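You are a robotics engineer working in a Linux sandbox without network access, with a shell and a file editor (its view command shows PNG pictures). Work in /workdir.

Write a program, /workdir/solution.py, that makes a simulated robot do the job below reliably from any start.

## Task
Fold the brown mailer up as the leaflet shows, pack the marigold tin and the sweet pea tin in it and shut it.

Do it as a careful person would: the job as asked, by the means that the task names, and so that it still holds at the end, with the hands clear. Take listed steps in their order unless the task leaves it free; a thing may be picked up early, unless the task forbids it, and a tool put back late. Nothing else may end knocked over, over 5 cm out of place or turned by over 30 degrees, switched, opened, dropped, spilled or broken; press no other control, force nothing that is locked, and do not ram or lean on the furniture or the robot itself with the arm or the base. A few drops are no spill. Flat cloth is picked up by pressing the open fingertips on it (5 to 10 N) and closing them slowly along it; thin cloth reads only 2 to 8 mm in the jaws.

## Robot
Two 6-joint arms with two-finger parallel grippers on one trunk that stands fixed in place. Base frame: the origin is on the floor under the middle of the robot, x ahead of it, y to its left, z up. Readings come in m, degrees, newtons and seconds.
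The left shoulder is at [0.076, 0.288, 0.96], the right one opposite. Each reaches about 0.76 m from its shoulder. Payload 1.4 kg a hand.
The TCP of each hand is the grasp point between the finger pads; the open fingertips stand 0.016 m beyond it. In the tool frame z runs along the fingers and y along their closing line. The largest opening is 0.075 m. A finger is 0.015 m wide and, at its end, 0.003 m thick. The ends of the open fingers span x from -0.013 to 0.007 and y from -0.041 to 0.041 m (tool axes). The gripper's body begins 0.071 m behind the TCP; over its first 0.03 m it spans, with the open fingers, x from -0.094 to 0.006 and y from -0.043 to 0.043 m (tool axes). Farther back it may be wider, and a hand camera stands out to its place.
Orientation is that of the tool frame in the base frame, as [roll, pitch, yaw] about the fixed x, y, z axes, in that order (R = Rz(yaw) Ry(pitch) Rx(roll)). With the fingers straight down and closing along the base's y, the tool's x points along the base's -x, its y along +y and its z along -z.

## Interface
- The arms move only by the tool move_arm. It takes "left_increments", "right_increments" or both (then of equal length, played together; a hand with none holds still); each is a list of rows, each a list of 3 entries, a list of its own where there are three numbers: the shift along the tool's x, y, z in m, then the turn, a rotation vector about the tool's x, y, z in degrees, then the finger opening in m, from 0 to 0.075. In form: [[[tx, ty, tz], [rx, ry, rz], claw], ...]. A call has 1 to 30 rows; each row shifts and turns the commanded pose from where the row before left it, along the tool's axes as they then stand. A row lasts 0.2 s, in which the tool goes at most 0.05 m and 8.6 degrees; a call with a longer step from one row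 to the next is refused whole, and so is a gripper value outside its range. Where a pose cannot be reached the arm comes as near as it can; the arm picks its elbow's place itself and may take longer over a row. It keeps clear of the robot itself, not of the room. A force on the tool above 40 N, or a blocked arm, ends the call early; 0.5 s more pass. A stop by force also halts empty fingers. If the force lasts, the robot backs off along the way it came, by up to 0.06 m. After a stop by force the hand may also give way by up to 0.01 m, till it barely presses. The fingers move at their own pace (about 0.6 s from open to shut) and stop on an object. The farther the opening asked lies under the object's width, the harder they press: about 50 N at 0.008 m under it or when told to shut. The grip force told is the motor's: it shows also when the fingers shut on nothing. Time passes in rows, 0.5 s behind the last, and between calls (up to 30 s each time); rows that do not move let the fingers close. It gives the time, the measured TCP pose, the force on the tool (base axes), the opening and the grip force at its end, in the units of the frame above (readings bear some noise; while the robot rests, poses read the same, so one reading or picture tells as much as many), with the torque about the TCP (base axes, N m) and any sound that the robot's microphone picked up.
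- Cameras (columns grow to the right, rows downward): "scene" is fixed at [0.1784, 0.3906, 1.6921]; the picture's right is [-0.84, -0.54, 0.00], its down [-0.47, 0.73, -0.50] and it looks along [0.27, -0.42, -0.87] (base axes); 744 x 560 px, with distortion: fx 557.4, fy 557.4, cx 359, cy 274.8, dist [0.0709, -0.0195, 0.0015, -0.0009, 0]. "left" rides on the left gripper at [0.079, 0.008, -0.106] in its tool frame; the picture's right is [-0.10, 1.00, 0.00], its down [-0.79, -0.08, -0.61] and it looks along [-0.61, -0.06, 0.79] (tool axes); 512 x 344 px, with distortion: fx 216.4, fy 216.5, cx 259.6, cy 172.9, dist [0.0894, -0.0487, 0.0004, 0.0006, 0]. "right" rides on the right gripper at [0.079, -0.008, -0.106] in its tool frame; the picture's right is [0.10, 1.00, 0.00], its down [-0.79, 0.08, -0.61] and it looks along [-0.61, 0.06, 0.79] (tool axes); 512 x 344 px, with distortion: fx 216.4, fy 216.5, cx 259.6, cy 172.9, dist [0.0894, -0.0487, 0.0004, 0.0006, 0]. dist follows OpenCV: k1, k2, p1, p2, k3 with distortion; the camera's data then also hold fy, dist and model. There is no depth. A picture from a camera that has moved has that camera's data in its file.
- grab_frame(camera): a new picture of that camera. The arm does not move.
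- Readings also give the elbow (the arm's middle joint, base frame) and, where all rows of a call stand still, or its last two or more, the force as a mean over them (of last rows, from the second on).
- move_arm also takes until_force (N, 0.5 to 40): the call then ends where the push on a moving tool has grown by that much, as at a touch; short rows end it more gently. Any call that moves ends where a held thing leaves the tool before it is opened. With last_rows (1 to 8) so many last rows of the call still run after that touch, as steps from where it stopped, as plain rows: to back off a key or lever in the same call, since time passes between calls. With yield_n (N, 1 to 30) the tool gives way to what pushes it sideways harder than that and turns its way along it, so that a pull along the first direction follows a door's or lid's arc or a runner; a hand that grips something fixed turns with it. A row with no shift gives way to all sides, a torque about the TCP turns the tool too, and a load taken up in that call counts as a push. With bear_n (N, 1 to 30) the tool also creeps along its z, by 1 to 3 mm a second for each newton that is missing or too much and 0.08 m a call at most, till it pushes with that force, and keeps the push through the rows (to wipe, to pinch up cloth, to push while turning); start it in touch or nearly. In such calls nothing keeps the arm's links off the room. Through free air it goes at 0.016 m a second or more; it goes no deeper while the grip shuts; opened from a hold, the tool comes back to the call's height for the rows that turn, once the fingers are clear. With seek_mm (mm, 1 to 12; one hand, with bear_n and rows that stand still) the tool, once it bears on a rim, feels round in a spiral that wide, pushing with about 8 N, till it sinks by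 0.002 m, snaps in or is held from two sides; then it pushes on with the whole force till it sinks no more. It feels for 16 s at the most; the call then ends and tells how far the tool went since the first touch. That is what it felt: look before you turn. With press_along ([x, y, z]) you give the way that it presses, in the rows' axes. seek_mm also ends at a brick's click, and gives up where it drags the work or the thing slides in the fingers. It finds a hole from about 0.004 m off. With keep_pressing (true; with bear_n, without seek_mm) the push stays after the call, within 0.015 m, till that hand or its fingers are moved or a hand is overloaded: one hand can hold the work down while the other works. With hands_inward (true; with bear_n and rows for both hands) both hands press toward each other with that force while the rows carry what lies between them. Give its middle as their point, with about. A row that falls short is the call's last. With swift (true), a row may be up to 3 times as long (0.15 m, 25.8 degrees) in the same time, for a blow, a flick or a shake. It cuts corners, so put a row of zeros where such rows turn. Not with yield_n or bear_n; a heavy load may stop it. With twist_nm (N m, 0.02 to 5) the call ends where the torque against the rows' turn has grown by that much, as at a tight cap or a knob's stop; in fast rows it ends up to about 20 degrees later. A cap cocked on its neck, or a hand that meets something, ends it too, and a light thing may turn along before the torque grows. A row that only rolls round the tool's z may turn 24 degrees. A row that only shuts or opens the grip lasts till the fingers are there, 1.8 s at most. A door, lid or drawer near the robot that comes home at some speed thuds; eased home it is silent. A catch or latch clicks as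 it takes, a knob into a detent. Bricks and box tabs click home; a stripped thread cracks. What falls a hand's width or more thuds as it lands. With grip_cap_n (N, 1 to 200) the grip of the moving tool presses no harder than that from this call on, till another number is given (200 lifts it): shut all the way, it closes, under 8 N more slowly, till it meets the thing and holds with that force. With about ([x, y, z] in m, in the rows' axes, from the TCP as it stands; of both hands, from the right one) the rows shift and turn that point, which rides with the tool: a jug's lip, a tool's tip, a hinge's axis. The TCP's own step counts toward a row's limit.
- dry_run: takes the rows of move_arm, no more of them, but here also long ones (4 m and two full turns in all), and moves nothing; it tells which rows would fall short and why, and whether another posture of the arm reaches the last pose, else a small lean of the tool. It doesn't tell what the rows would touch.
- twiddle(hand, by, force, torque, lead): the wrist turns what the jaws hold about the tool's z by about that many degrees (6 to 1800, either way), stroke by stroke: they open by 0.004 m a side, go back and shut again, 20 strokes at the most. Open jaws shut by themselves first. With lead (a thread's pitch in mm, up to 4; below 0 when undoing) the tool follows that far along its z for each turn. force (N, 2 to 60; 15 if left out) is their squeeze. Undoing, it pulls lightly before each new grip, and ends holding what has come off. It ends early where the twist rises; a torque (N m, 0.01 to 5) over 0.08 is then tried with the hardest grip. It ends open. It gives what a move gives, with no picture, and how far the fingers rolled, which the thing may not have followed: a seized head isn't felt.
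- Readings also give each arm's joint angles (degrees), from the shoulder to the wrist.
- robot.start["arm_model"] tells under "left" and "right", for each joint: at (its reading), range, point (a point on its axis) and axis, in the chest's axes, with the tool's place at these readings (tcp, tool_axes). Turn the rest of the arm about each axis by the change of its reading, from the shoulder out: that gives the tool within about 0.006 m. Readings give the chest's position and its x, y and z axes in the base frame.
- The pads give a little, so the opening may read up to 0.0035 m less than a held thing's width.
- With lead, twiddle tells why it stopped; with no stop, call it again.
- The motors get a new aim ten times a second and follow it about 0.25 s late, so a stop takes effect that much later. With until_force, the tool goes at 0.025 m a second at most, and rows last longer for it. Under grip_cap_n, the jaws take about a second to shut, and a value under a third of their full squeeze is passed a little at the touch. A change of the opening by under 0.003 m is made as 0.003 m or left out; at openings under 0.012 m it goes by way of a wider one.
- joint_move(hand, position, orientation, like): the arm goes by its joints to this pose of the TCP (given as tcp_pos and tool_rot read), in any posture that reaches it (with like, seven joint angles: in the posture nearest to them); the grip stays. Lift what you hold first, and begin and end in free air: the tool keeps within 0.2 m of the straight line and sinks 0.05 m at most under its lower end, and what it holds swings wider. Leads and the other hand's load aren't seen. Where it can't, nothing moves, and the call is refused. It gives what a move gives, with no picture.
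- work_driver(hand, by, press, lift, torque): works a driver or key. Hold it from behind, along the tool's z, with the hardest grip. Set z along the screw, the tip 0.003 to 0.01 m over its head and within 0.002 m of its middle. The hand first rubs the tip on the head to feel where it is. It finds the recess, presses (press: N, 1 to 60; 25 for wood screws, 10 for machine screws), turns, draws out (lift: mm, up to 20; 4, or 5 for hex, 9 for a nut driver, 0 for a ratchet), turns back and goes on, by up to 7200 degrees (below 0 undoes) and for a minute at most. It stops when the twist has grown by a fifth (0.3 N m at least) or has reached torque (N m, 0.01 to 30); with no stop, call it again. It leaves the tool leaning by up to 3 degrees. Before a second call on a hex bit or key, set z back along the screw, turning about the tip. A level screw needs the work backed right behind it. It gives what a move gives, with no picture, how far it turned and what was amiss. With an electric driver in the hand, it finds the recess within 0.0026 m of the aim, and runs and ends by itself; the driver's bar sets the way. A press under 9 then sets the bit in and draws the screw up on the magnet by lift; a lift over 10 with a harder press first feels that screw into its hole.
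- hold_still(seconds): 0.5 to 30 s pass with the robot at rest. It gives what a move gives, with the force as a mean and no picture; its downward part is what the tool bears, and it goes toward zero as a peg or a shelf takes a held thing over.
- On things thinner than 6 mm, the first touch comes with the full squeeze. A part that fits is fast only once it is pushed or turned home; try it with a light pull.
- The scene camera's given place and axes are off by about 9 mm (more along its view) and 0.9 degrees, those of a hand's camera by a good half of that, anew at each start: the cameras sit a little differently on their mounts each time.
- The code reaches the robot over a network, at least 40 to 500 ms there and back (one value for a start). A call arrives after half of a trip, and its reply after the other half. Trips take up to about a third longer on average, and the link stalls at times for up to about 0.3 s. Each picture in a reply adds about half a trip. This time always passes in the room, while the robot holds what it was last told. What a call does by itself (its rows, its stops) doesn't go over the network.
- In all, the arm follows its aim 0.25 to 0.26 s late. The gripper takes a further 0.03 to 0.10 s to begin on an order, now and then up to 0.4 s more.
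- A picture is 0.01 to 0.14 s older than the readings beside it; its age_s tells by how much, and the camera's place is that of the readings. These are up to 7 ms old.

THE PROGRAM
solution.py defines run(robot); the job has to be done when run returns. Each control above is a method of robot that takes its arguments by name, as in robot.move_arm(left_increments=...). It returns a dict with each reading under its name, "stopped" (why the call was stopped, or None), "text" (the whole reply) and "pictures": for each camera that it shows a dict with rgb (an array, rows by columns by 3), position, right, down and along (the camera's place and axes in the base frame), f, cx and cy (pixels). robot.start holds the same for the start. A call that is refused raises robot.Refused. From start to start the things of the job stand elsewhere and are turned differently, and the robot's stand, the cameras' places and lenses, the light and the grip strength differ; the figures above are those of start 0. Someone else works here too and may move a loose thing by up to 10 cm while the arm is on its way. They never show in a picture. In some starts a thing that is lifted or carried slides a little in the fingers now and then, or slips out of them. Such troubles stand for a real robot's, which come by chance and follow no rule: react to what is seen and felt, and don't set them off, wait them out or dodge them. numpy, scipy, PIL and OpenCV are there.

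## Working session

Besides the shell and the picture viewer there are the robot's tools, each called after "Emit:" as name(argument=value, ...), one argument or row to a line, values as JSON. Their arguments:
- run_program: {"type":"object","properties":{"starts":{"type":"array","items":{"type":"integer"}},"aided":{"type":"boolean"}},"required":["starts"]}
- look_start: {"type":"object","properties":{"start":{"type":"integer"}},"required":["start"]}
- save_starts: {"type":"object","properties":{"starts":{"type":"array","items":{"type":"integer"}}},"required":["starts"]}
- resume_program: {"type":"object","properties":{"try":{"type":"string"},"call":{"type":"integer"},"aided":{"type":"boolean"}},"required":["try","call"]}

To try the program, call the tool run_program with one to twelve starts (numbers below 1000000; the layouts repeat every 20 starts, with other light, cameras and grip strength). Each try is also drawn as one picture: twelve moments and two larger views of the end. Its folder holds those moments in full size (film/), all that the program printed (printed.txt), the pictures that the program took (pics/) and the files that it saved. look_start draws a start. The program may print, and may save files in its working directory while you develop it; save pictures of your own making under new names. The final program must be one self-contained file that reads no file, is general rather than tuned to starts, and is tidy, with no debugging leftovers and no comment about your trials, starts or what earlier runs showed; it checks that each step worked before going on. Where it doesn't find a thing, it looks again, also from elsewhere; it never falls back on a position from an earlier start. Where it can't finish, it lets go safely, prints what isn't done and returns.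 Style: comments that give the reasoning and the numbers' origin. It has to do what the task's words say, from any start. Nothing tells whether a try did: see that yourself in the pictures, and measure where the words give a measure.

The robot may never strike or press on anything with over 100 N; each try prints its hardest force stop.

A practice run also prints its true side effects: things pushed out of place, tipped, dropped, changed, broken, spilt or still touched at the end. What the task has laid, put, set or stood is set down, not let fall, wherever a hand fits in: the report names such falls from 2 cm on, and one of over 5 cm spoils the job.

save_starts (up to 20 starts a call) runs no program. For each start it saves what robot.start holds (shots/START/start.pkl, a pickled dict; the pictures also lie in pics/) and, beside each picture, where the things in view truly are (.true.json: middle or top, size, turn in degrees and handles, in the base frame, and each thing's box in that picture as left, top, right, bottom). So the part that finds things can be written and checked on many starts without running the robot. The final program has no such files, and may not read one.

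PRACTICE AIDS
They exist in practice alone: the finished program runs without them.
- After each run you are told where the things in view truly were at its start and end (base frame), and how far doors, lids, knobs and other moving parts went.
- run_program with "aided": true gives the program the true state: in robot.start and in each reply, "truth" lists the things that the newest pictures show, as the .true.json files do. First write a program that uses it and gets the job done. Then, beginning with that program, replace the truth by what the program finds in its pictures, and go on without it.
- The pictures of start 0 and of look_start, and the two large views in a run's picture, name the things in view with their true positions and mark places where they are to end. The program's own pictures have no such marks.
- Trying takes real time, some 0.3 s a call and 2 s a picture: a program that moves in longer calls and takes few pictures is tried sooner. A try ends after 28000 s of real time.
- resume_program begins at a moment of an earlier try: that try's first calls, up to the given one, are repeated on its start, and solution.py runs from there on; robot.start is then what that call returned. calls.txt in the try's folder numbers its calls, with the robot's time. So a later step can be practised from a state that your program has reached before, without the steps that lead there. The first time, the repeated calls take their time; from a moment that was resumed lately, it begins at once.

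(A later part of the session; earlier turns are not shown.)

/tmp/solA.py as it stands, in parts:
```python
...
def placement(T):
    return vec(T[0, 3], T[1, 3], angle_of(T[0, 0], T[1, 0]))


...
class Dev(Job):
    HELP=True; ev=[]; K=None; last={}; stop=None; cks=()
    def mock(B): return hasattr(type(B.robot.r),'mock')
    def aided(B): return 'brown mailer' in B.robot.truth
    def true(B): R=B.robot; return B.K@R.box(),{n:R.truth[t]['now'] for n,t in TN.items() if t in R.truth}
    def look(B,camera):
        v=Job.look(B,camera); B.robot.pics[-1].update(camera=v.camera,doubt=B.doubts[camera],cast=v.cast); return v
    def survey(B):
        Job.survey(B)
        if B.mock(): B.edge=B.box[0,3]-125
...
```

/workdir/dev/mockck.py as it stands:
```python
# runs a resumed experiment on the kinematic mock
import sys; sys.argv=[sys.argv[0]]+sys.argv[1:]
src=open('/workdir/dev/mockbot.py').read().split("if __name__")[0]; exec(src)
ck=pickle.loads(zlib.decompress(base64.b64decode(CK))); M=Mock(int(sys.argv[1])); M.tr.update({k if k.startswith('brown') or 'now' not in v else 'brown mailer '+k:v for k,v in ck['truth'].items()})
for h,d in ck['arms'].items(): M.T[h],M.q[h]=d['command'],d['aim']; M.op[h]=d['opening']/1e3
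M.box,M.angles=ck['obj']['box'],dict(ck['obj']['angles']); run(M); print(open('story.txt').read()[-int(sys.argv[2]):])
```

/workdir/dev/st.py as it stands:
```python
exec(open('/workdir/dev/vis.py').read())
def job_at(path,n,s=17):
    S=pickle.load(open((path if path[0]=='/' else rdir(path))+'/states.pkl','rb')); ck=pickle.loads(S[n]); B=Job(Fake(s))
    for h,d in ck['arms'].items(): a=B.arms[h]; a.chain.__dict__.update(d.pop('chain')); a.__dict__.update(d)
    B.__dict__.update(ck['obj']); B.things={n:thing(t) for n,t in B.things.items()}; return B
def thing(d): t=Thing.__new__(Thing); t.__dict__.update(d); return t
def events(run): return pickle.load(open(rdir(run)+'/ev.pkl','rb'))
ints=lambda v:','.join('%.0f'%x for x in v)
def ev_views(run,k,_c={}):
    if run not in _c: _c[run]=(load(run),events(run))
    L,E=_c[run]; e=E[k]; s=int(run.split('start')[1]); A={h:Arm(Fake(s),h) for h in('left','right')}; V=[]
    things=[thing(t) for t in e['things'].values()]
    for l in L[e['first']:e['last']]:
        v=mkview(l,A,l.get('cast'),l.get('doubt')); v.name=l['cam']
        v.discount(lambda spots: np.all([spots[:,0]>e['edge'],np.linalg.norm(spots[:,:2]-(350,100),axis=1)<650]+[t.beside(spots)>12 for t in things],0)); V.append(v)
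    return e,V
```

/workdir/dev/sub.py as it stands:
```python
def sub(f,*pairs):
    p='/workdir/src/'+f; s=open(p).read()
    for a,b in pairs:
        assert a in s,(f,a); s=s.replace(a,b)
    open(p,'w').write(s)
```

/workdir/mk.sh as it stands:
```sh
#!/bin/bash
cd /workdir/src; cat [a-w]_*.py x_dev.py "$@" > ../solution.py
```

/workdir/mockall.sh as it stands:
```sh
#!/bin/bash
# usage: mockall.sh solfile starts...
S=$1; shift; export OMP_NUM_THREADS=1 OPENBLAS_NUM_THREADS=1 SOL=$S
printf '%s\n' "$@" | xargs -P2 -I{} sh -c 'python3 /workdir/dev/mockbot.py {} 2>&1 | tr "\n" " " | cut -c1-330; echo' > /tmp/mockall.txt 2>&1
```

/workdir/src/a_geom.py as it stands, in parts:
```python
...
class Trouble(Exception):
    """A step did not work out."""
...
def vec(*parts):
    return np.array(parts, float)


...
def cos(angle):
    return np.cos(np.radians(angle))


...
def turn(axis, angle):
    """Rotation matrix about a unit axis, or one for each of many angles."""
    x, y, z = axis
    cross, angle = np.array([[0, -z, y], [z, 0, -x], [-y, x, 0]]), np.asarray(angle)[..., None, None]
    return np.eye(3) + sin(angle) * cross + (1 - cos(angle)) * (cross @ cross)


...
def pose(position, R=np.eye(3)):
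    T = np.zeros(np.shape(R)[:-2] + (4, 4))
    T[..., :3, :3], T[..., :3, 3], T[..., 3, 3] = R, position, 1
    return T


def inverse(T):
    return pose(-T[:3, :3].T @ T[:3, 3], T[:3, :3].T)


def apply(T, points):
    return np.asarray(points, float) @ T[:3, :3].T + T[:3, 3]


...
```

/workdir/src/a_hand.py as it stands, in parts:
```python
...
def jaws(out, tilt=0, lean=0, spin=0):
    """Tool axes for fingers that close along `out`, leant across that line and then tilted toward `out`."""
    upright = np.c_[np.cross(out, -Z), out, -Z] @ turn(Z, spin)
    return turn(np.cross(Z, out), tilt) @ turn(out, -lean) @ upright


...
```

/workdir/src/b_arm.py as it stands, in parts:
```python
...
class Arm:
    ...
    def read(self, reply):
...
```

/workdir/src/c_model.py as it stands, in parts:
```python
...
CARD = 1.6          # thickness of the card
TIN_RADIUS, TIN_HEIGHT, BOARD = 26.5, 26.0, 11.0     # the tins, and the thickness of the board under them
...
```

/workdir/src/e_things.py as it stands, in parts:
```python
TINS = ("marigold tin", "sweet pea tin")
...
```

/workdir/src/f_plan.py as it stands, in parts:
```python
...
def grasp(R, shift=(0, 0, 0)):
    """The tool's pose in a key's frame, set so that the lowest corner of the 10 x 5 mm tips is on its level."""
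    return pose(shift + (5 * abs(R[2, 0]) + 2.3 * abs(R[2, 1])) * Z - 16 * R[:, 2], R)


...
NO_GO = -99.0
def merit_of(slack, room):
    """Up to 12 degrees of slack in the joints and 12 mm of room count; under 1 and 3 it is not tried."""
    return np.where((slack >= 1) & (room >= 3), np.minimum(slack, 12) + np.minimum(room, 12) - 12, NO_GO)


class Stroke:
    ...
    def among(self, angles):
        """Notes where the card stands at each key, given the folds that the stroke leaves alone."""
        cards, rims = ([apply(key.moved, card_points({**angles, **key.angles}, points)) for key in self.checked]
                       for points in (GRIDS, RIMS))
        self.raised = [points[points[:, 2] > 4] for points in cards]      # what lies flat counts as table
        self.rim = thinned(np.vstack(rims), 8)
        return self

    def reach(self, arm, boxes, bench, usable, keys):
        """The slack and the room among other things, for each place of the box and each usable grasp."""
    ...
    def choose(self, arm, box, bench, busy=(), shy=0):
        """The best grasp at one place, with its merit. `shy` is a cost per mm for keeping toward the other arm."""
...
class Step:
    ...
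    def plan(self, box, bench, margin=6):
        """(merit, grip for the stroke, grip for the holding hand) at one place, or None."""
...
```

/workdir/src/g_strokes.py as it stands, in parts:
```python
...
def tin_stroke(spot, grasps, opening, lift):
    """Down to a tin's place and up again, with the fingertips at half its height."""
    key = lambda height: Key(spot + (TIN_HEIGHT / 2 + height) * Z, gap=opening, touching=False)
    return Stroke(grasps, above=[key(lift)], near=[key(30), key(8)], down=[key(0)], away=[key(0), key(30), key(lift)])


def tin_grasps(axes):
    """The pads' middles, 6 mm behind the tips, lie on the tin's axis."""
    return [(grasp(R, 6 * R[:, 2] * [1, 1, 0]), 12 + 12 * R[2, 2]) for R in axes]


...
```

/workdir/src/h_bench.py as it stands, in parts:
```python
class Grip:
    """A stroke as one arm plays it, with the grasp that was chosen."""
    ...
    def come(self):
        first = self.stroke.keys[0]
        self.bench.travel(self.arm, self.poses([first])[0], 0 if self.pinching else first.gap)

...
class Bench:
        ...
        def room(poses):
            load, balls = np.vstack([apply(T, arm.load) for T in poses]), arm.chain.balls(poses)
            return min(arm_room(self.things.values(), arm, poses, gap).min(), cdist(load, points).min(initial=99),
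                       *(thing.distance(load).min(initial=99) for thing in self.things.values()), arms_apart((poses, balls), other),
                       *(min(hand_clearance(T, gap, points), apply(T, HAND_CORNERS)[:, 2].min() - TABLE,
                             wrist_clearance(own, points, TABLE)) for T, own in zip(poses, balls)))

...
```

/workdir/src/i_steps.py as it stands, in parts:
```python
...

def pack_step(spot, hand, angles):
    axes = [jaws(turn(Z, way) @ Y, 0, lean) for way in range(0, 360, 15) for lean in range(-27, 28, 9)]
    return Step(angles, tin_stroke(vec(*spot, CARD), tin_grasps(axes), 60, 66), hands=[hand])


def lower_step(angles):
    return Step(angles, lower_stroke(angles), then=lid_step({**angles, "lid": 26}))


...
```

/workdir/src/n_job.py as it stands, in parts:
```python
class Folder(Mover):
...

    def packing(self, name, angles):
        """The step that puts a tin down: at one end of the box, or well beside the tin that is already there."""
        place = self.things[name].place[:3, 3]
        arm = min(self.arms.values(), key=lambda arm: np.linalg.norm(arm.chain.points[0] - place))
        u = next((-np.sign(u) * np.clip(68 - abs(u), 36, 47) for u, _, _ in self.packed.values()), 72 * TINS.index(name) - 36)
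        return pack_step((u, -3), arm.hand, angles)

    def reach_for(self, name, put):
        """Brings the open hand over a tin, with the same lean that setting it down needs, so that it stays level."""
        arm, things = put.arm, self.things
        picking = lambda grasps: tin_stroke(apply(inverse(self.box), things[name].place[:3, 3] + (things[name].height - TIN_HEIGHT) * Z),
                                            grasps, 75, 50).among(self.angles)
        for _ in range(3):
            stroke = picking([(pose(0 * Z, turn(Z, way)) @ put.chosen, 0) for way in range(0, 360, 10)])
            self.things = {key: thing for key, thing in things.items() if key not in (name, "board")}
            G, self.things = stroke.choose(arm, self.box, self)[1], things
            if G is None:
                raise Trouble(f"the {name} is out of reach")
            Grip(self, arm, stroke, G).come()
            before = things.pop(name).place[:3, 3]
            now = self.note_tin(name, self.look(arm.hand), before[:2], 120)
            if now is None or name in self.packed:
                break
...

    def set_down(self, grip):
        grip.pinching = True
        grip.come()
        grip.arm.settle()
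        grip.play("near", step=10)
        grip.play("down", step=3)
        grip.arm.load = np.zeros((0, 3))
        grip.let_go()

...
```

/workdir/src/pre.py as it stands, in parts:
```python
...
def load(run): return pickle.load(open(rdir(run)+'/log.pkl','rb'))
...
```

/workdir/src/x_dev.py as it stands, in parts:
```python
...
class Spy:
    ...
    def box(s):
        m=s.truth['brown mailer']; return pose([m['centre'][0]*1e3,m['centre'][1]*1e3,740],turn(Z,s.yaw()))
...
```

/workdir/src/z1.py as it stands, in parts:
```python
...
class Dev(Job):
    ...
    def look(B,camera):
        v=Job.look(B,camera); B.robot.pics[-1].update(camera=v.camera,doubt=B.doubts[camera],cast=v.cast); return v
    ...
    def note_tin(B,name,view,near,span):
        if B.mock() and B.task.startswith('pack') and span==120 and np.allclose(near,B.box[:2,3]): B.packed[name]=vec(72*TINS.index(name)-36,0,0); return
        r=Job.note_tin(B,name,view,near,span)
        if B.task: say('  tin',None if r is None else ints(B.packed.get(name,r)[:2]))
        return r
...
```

```bash
cd /workdir; cat runs/086*/story.txt
```

```text
354 flfei ;to 375,60,-120 ;l 0 ;1 0.82 f=86 | ;l 0 ;4 0.78 f=80 lfe=86 |
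393 frbei ;to 375,30,-105 ;l 0 ;6 0.84 f=90 rbe=-29 | ;r 0 ;9 0.88 b=70 rbe=82 |
432 frfei ;to 350,150,105 ;l 0 ;11 0.84 | ;to 350,150,105 ;l 0 ;13 0.81 | ;l 0 ;16 0.84 f=76 rfe=81 |
487 sbw ;to 375,60,-105 ;l 0 ;18 0.84 f=90 | ;l 48 ;20 0.81 b=90 |
517 rlf ;to 375,60,-105 ;l 0 ;22 0.85 | ;l 18 ;25 0.81 b=79 lo=46 lt=15 li=15 |
557 sbw ;l 48 ;27 0.81 b=89 lo=42 lbe=85 |
574 rlfi ;l 24 ;[click, click] ;30 0.82 lo=90 lt=90 li=91 lfe=90 lbe=89 | li-17 HELP
606 rrf ;to 350,120,-75 ;l 0 ;32 0.85 | ;r 18 ;35 0.83 ro=46 rt=18 ri=12 rfe=85 |
649 rrfi ;to 350,0,-75 ;l 0 ;37 0.82 | slid14 ;to 425,30,-90 ;l 0 ;39 0.76 | ;r 18 ;[click, click] ;42 0.76 ro=90 rt=88 ri=92 rfe=90 rbe=90 |
715 flw ;to 350,-30,-105 ;l 0 ;44 0.77 | ;l 50 ;47 0.75 l=-1 lw=98 |
757 frw ;to 350,0,-75 ;l 0~5 ;49 0.79 | ;r 50~5 ;52 0.82 rw=98 |
801 bt ;l 40 ;55 0.80 l=-22 t=49 |
828 pmt ;r 27 ;tin 394,-270 ;tin -38,2 ;58 0.78 rw=94 |
859 pspt ;r 27 ;tin 454,-273 ;tin 456,-274 ;tin 37,-0 ;61 0.78 t=46 rw=98 |
893 ll ;l 30 ;63 0.73 l=26 t=49 |
906 sl ;r 40 ;66 0.86 l=91 t=88 |
DONE
```

```bash
cd /workdir; wc -l runs/080*/calls.txt; stat -c '%y %n' runs/080*/story.txt runs/080*/solution.py | cut -c12-19,36-; nproc; for s in 0 2 9 12; do echo "== $s"; tail -n 6 runs/080_start$s/story.txt | cut -c1-250; done
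```

```text
  1272 runs/080_start0/calls.txt
    12 runs/080_start1/calls.txt
   436 runs/080_start12/calls.txt
  1297 runs/080_start17/calls.txt
   459 runs/080_start19/calls.txt
   359 runs/080_start2/calls.txt
   100 runs/080_start6/calls.txt
   828 runs/080_start9/calls.txt
  4763 total
05:14:34 runs/080_start0/story.txt
03:59:19 runs/080_start1/story.txt
04:23:02 runs/080_start12/story.txt
05:11:08 runs/080_start17/story.txt
04:20:51 runs/080_start19/story.txt
04:25:52 runs/080_start2/story.txt
04:04:28 runs/080_start6/story.txt
04:47:25 runs/080_start9/story.txt
03:59:11 runs/080_start0/solution.py
03:58:46 runs/080_start1/solution.py
03:58:47 runs/080_start12/solution.py
03:58:47 runs/080_start17/solution.py
03:58:47 runs/080_start19/solution.py
03:59:11 runs/080_start2/solution.py
03:59:11 runs/080_start6/solution.py
03:59:11 runs/080_start9/solution.py
2
== 0
1166 sl ;to 375,60,165 ;l 10 ;131 0.86 l=56 t=51 |
1191 sl ;to 375,60,165 ;l 10 ;134 0.87 |
1217 sl ;to 375,60,165 ;l 10 ;137 0.87 |
1243 sl ;to 375,30,165 ;to 375,30,165 ;to 375,30,165 ;r 40~12 ;139 0.82 t=47 | slid58 ;to 375,30,165 ;! no hand can slide the box ['arrange', 'bring_to_hand', 'slide_toward'] ;140 0.81 lw=94 |
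1265 sl ;to 400,30,165 ;to 400,30,165 ;to 400,30,165 ;! no hand can slide the box ['arrange', 'bring_to_hand', 'slide_toward'] ;141 0.82 |
STOP 8 attempts to shut the lid have failed
== 2
324 rfw ;to 350,240,0 ;to 300,240,-15 ;to 300,240,-15 ;! no hand can slide the box ['arrange', 'bring_to_hand', 'slide_toward'] ;27 0.89 |
331 rfw ;to 350,240,0 ;to 300,240,-15 ;to 300,240,-15 ;! no hand can slide the box ['arrange', 'bring_to_hand', 'slide_toward'] ;28 0.88 |
338 rfw ;to 350,240,0 ;to 300,240,-15 ;to 300,240,-15 ;! no hand can slide the box ['arrange', 'bring_to_hand', 'slide_toward'] ;29 0.88 |
345 rfw ;to 350,240,0 ;to 300,240,-15 ;to 300,240,-15 ;! no hand can slide the box ['arrange', 'bring_to_hand', 'slide_toward'] ;30 0.89 |
352 rfw ;to 350,240,0 ;to 300,240,-15 ;to 300,240,-15 ;! no hand can slide the box ['arrange', 'bring_to_hand', 'slide_toward'] ;31 0.88 |
STOP 8 attempts to raise the front wall have failed
== 9
768 rlfi ;to 325,210,-90 ;l 0 ;! the left arm stopped: row 2 (row 2: the arm would meet the robot's body;short by 0.012 m and 0.0 degrees) ['arrange', 'bring_to_hand', 'slide_toward'] ;83 0.80 |
780 rlfi ;to 325,30,-135 ;l 0 ;! the left arm stopped: row 2 (row 2: the arm would meet the robot's body;short by 0.006 m and 0.0 degrees) ['arrange', 'bring_to_hand', 'slide_toward'] ;85 0.81 |
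792 rlfi ;to 325,30,-135 ;l 0 ;! the left arm stopped: row 2 (row 2: the arm would meet the robot's body;short by 0.009 m and 0.0 degrees) ['arrange', 'bring_to_hand', 'slide_toward'] ;87 0.81 |
804 rlfi ;to 325,30,-135 ;l 0 ;! the left arm stopped: row 2 (row 2: the arm would meet the robot's body;short by 0.007 m and 0.0 degrees) ['arrange', 'bring_to_hand', 'slide_toward'] ;89 0.81 |
816 rlfi ;to 325,30,-135 ;l 0 ;! the left arm stopped: row 2 (row 2: the arm would meet the robot's body;short by 0.006 m and 0.0 degrees) ['arrange', 'bring_to_hand', 'slide_toward'] ;91 0.80 |
STOP 8 attempts to roll the left flap in have failed
== 12
355 rfw ;to 350,60,0 ;r 0 ;! the right arm stopped: row 29 (row 29: the arm would meet the robot's body;short by 0.01 m and 0.0 degrees) ['begin', 'begin', 'come'] ;31 0.89 |
371 rfw ;to 350,60,0 ;r 0 ;! the right arm stopped: row 29 (row 29: the arm would meet the robot's body;short by 0.01 m and 0.0 degrees) ['begin', 'begin', 'come'] ;33 0.89 |
387 rfw ;to 350,60,0 ;r 0 ;! the right arm stopped: row 30 (row 30: the arm would meet the robot's body;short by 0.01 m and 0.0 degrees) ['begin', 'begin', 'come'] ;35 0.90 |
403 rfw ;to 350,60,0 ;r 0 ;! the right arm stopped: row 29 (row 29: the arm would meet the robot's body;short by 0.008 m and 0.0 degrees) ['begin', 'begin', 'come'] ;37 0.90 |
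419 rfw ;to 350,60,0 ;r 0 ;! the right arm stopped: row 30 (row 30: the arm would meet the robot's body;short by 0.009 m and 0.0 degrees) ['begin', 'begin', 'come'] ;39 0.89 |
STOP 8 attempts to raise the front wall have failed
```

```bash
cd /workdir; sed -i 's/HELP=True; ev/HELP=False; ev/' src/z1.py; ./mk.sh z1.py; cp solution.py /tmp/solA.py; time ./mockall.sh /tmp/solA.py 1 2 3 6 12 19; cat /tmp/mockall.txt | cut -c1-200
```

```text
DONE 523 calls, cpu 161 again: {} help 0  mock 2 sim 1308 s, 495 calls, 28 pics, cpu 164 s 

DONE 595 calls, cpu 185 again: {} help 0  mock 1 sim 1514 s, 567 calls, 28 pics, cpu 187 s 

DONE 511 calls, cpu 132 again: {} help 0  mock 3 sim 1294 s, 483 calls, 28 pics, cpu 133 s 

DONE 538 calls, cpu 138 again: {} help 0  mock 6 sim 1327 s, 510 calls, 28 pics, cpu 140 s 

DONE 501 calls, cpu 144 again: {} help 0  mock 12 sim 1279 s, 471 calls, 30 pics, cpu 145 s 

DONE 610 calls, cpu 162 again: {'pspt': 4} help 0  mock 19 sim 1540 s, 582 calls, 28 pics, cpu 164 s 

real	8m13.303s
user	15m2.357s
sys	0m23.848s
```

```bash
cd /workdir; for s in 19 1; do cat /tmp/mock/$s/story.txt | tr '\n' '/' | cut -c1-2300; echo; done
```

```text
/survey 72 475,218,-94 edge 350 l 1015,197,0 mt 554,-193,0 spt 559,-102,0 b 558,-144,175 scene 4/72 plif ;l 0/86 prif ;l 6/99 pff ;to 475,210,165 ;l 24 ;l 0/125 ptf ;l 18/138 rbw ;to 475,210,165 ;l 12 ;r 10/165 rfw ;to 475,150,-45 ;l 40 ;to 475,150,-45 ;r 50 ;to 475,150,-45 ;l 12 ;to 475,150,-45 ;l 50 ;to 475,150,-45 ;l 20 ;r 10/224 flbei ;l 5/236 flfei ;to 450,180,-105 ;l 0 ;to 450,180,-105 ;l 0 ;l 0/266 frbei ;to 450,150,-105 ;l 0 ;r 0/287 frfei ;to 475,180,120 ;l 0~12 ;to 475,180,120 ;l 0~12 ;l 0~12/316 rlf ;to 425,0,-90 ;l 20 ;to 425,0,-90 ;r 40 ;l 18/345 rlfi ;l 18/367 rrf ;r 18/380 rrfi ;r 18/398 flw ;to 450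,60,105 ;l 0 ;to 450,60,105 ;l 10 ;r 65/428 frw ;to 500,120,-165 ;l 10~5 ;to 500,120,-165 ;l 0~5 ;r 75~5/459 bt ;to 450,0,75 ;l 0 ;to 450,0,75 ;r 30 ;r 40/491 pmt ;r 9 ;tin 553,-197/509 pspt ;to 475,30,-150 ;r 30 ;to 475,30,-150 ;r 40 ;to 475,30,-150 ;l 50 ;r 9 ;! the sweet pea tin is out of reach ['pack', 'reach_for']/533 pspt ;r 9 ;! the sweet pea tin is out of reach ['pack', 'reach_for']/534 pspt ;to 475,30,-120 ;l 0 ;r 9 ;! the sweet pea tin is out of reach ['pack', 'reach_for']/544 pspt ;to 475,60,-60 ;l 0 ;r 27 ;tin 564,-104/570 ll ;to 475,30,45 ;l 0 ;to 475,30,45 ;r 30 ;r 40/592 sl ;r 30/DONE/

/survey 74 205,174,-76 edge 80 l 727,175,-16 mt 243,-78,0 spt 336,-82,0 b 293,-84,89 scene 15/74 plif ;to 375,210,75 ;l 0 ;to 375,210,75 ;l 0 ;to 375,210,75 ;l 0 ;to 375,210,75 ;l 0 ;l 0/136 prif ;l 0/149 pff ;l 0/162 ptf ;to 350,360,-180 ;l 0 ;to 350,360,-180 ;l 0 ;l 18/201 rbw ;to 325,360,-180 ;l 0 ;r 10/230 rfw ;to 325,270,15 ;l 30 ;to 325,270,15 ;l 0 ;to 325,270,15 ;l 20 ;r 10/269 flbei ;to 350,240,-75 ;l 0 ;to 350,240,-75 ;l 0 ;l 0/296 flfei ;to 325,180,-120 ;l 10 ;l 0/318 frbei ;to 325,270,-90 ;l 0~12 ;r 10~12/341 frfei ;to 250,210,90 ;l 0 ;to 250,210,90 ;l 0 ;l 0/369 rlf ;to 375,180,-90 ;l 0 ;to 375,180,-90 ;l 10 ;l 18/398 rlfi ;l 30/418 rrf ;to 325,300,-75 ;l 0 ;r 18/438 rrfi ;to 400,90,-90 ;l 0 ;r 18/463 flw ;to 325,150,-90 ;l 0 ;l 50/487 frw ;to 350,120,-75 ;l 0~5 ;r 65~5/510 bt ;l 60/526 pmt ;r 27 ;tin 242,-72/544 pspt ;r 27 ;tin 340,-80/561 ll ;to 300,90,135 ;r 0 ;l 10/577 sl ;l 0/DONE/
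```

```bash
cd /workdir; cat > /tmp/p1.py <<'EOF'
exec(open('/workdir/dev/st.py').read())
B=job_at('/tmp/mock/19',533,19); name=TINS[1]; print(ints(placement(B.box)),B.packed); st=B.packing(name,B.angles); p=st.plan(B.box,B); print(p[0]); arm=p[1].arm; things=B.things
tin=things[name]; B.things={k:t for k,t in things.items() if k not in(name,'board')}
for lean in range(-27,28,9):
    G=tin_grasps([jaws(Y,0,lean)])[0][0]
    s=tin_stroke(apply(inverse(B.box),tin.place[:3,3]+(tin.height-TIN_HEIGHT)*Z),[(pose(0*Z,turn(Z,w))@G,0) for w in range(0,360,10)],75,50).among(B.angles)
    (sl,),(ro,)=s.reach(arm,B.box[None],B,True,s.keys); card=np.array([s.room(g,0,arm,B.box) for g in s.grasps])
    print(lean,'slack',round(sl.max()),(sl>=1).sum(),'room',round(ro.max()),'card',round(card[sl>=1].max(initial=-99)),'merit',s.choose(arm,B.box,B)[0])
EOF
python3 /tmp/p1.py
```

```text
475,30,-150 {'marigold tin': array([-36.,   0.,   0.])}
3.5893152733602935
-27 slack 10 4 room 34 card 12 merit 10.146758009760713
-18 slack 7 3 room 34 card 3 merit -1.1692504160484098
-9 slack 3 2 room 34 card -6 merit -99.0
0 slack -99 0 room -99 card -99 merit -99.0
9 slack -99 0 room -99 card -99 merit -99.0
18 slack 7 10 room 34 card -3 merit -99.0
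27 slack 18 14 room 34 card -3 merit -99.0
```

```bash
cd /workdir; cat > /tmp/e6.py <<'EOF'
exec(open('/workdir/dev/sub.py').read())
sub('g_strokes.py',
('''def tin_grasps(axes):
    """The pads' middles, 6 mm behind the tips, lie on the tin's axis."""
    return [(grasp(R, 6 * R[:, 2] * [1, 1, 0]), 12 + 12 * R[2, 2]) for R in axes]
''','''def tin_grasp(lean):
    """The pads' middles, 6 mm behind the tips, lie on the tin's axis."""
    R = jaws(Y, 0, lean)
    return grasp(R, 6 * R[:, 2] * [1, 1, 0])


def all_round(G, cost=0, pitch=10):
    return [(pose(0 * Z, turn(Z, way)) @ G, cost) for way in range(0, 360, pitch)]


def pick_stroke(tin, box, grasps):
    return tin_stroke(apply(inverse(box), tin.place[:3, 3] + (tin.height - TIN_HEIGHT) * Z), grasps, 75, 50)
'''))
s=open('/workdir/src/i_steps.py').read(); a=s.index('def pack_step'); b=s.index('def lower_step')
s=s[:a]+'''class Packing(Step):
    """Sets a tin down in the box. The hand must lean alike when it picks it up, for the tin to stay level."""

    def __init__(self, angles, name, spot, bench):
        self.angles, self.name, grasps, tin = angles, name, [], bench.things[name]
        self.arm = min(bench.arms.values(), key=lambda arm: np.linalg.norm(arm.chain.points[0] - tin.place[:3, 3]))
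        for lean in range(-27, 28, 9):
            pick = pick_stroke(tin, bench.box, all_round(tin_grasp(lean)))
            merit = merit_of(*pick.reach(self.arm, bench.box[None], self.without_tin(bench), True, pick.keys)).max()
            grasps += all_round(tin_grasp(lean), 12 * (1 - cos(lean)) + np.clip(6 - merit, 0, 30), 15)
        super().__init__(angles, tin_stroke(vec(*spot, CARD), grasps, 60, 66), hands=[self.arm.hand])

    def without_tin(self, bench):
        around = copy(bench)
        around.things = {name: thing for name, thing in bench.things.items() if name not in (self.name, "board")}
        return around

    def pick(self, put, box, bench):
        """The merit and the grasp for taking the tin, given the grip that is to put it down."""
        stroke = pick_stroke(bench.things[self.name], box, all_round(put.chosen)).among(self.angles)
        return stroke.choose(self.arm, box, self.without_tin(bench))

    def plan(self, box, bench, margin=6):
        plan = super().plan(box, bench, margin)
        merit = self.pick(plan[1], box, bench)[0] if plan else NO_GO
        return (min(plan[0], merit + 3), *plan[1:]) if merit > NO_GO / 2 else None


'''+s[b:]
open('/workdir/src/i_steps.py','w').write(s)
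s=open('/workdir/src/n_job.py').read(); a=s.index('    def packing'); b=s.index('    def set_down')
s=s[:a]+'''    def packing(self, name, angles):
        """The step that puts a tin down: at one end of the box, or well beside the tin that is already there."""
        u = next((-np.sign(u) * np.clip(68 - abs(u), 36, 47) for u, _, _ in self.packed.values()), 72 * TINS.index(name) - 36)
        return Packing(angles, name, (u, -3), self)

    def reach_for(self, name, put):
        """Brings the open hand over a tin, and follows it if the hand's camera shows it elsewhere."""
        grip = lambda G: Grip(self, put.arm, pick_stroke(self.things[name], self.box, [(G, 0)]), G)
        for _ in range(3):
            G = self.packing(name, self.angles).pick(put, self.box, self)[1]
            if G is None:
                raise Trouble(f"the {name} is out of reach")
            grip(G).come()
            before = self.things.pop(name).place[:3, 3]
            now = self.note_tin(name, self.look(put.arm.hand), before[:2], 120)
            if now is None or name in self.packed:
                break
            if np.linalg.norm(now - before) < 12:
                return grip(G)
        raise Trouble(f"the {name} is not where it was")

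'''+s[b:]
s=s.replace('self.packing(name, self.angles).pick(put, self.box, self)[1]','step.pick(put, self.box, self)[1]').replace('''        grip = lambda G: Grip(self, put.arm, pick_stroke''','''        step = self.packing(name, self.angles)
        grip = lambda G: Grip(self, put.arm, pick_stroke''')
open('/workdir/src/n_job.py','w').write(s)
EOF
python3 /tmp/e6.py; cat src/pre.py | head -5; python3 - <<'EOF'
import pickle,zlib,base64
S=pickle.load(open('/tmp/mock/19/states.pkl','rb')); open('/workdir/src/y_ck.py','w').write('\nCK=%r\n'%base64.b64encode(zlib.compress(S[459])).decode())
EOF
./mk.sh y_ck.py z1.py; cd /tmp;  python3 /workdir/dev/mockck.py 19 1500
```

```text
import sys,glob,json; sys.path.insert(0,'/workdir/dev')
for f in sorted(glob.glob('/workdir/src/[a-w]_*.py'))+['/workdir/src/x_dev.py']: exec(compile(open(f).read(),f,'exec'))
from sheet import sheet
def start(s): return pickle.load(open(f'/workdir/shots/{s}/start.pkl','rb'))
def rdir(run): return sorted(glob.glob(f'/workdir/runs/{int(run):03d}_*'))[0] if str(run).isdigit() else sorted(glob.glob(f'/workdir/runs/{run}*'))[0]
DONE 581 calls, cpu 19 again: {} help 0

459 bt ;to 450,0,75 ;l 0 ;to 450,0,75 ;r 30 ;r 40
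491 pmt ;r 9 ;tin 553,-197
509 pspt ;to 450,60,-75 ;r 40 ;to 450,60,-75 ;l 20 ;r 27 ;tin 564,-102
542 ll ;to 475,30,45 ;l 0 ;to 475,30,45 ;r 40 ;r 40
563 sl ;r 30
DONE
```

```bash
cd /workdir; ./mk.sh z1.py; python3 -c "import ast;ast.parse(open('solution.py').read())"
```

```text
(no output)
```

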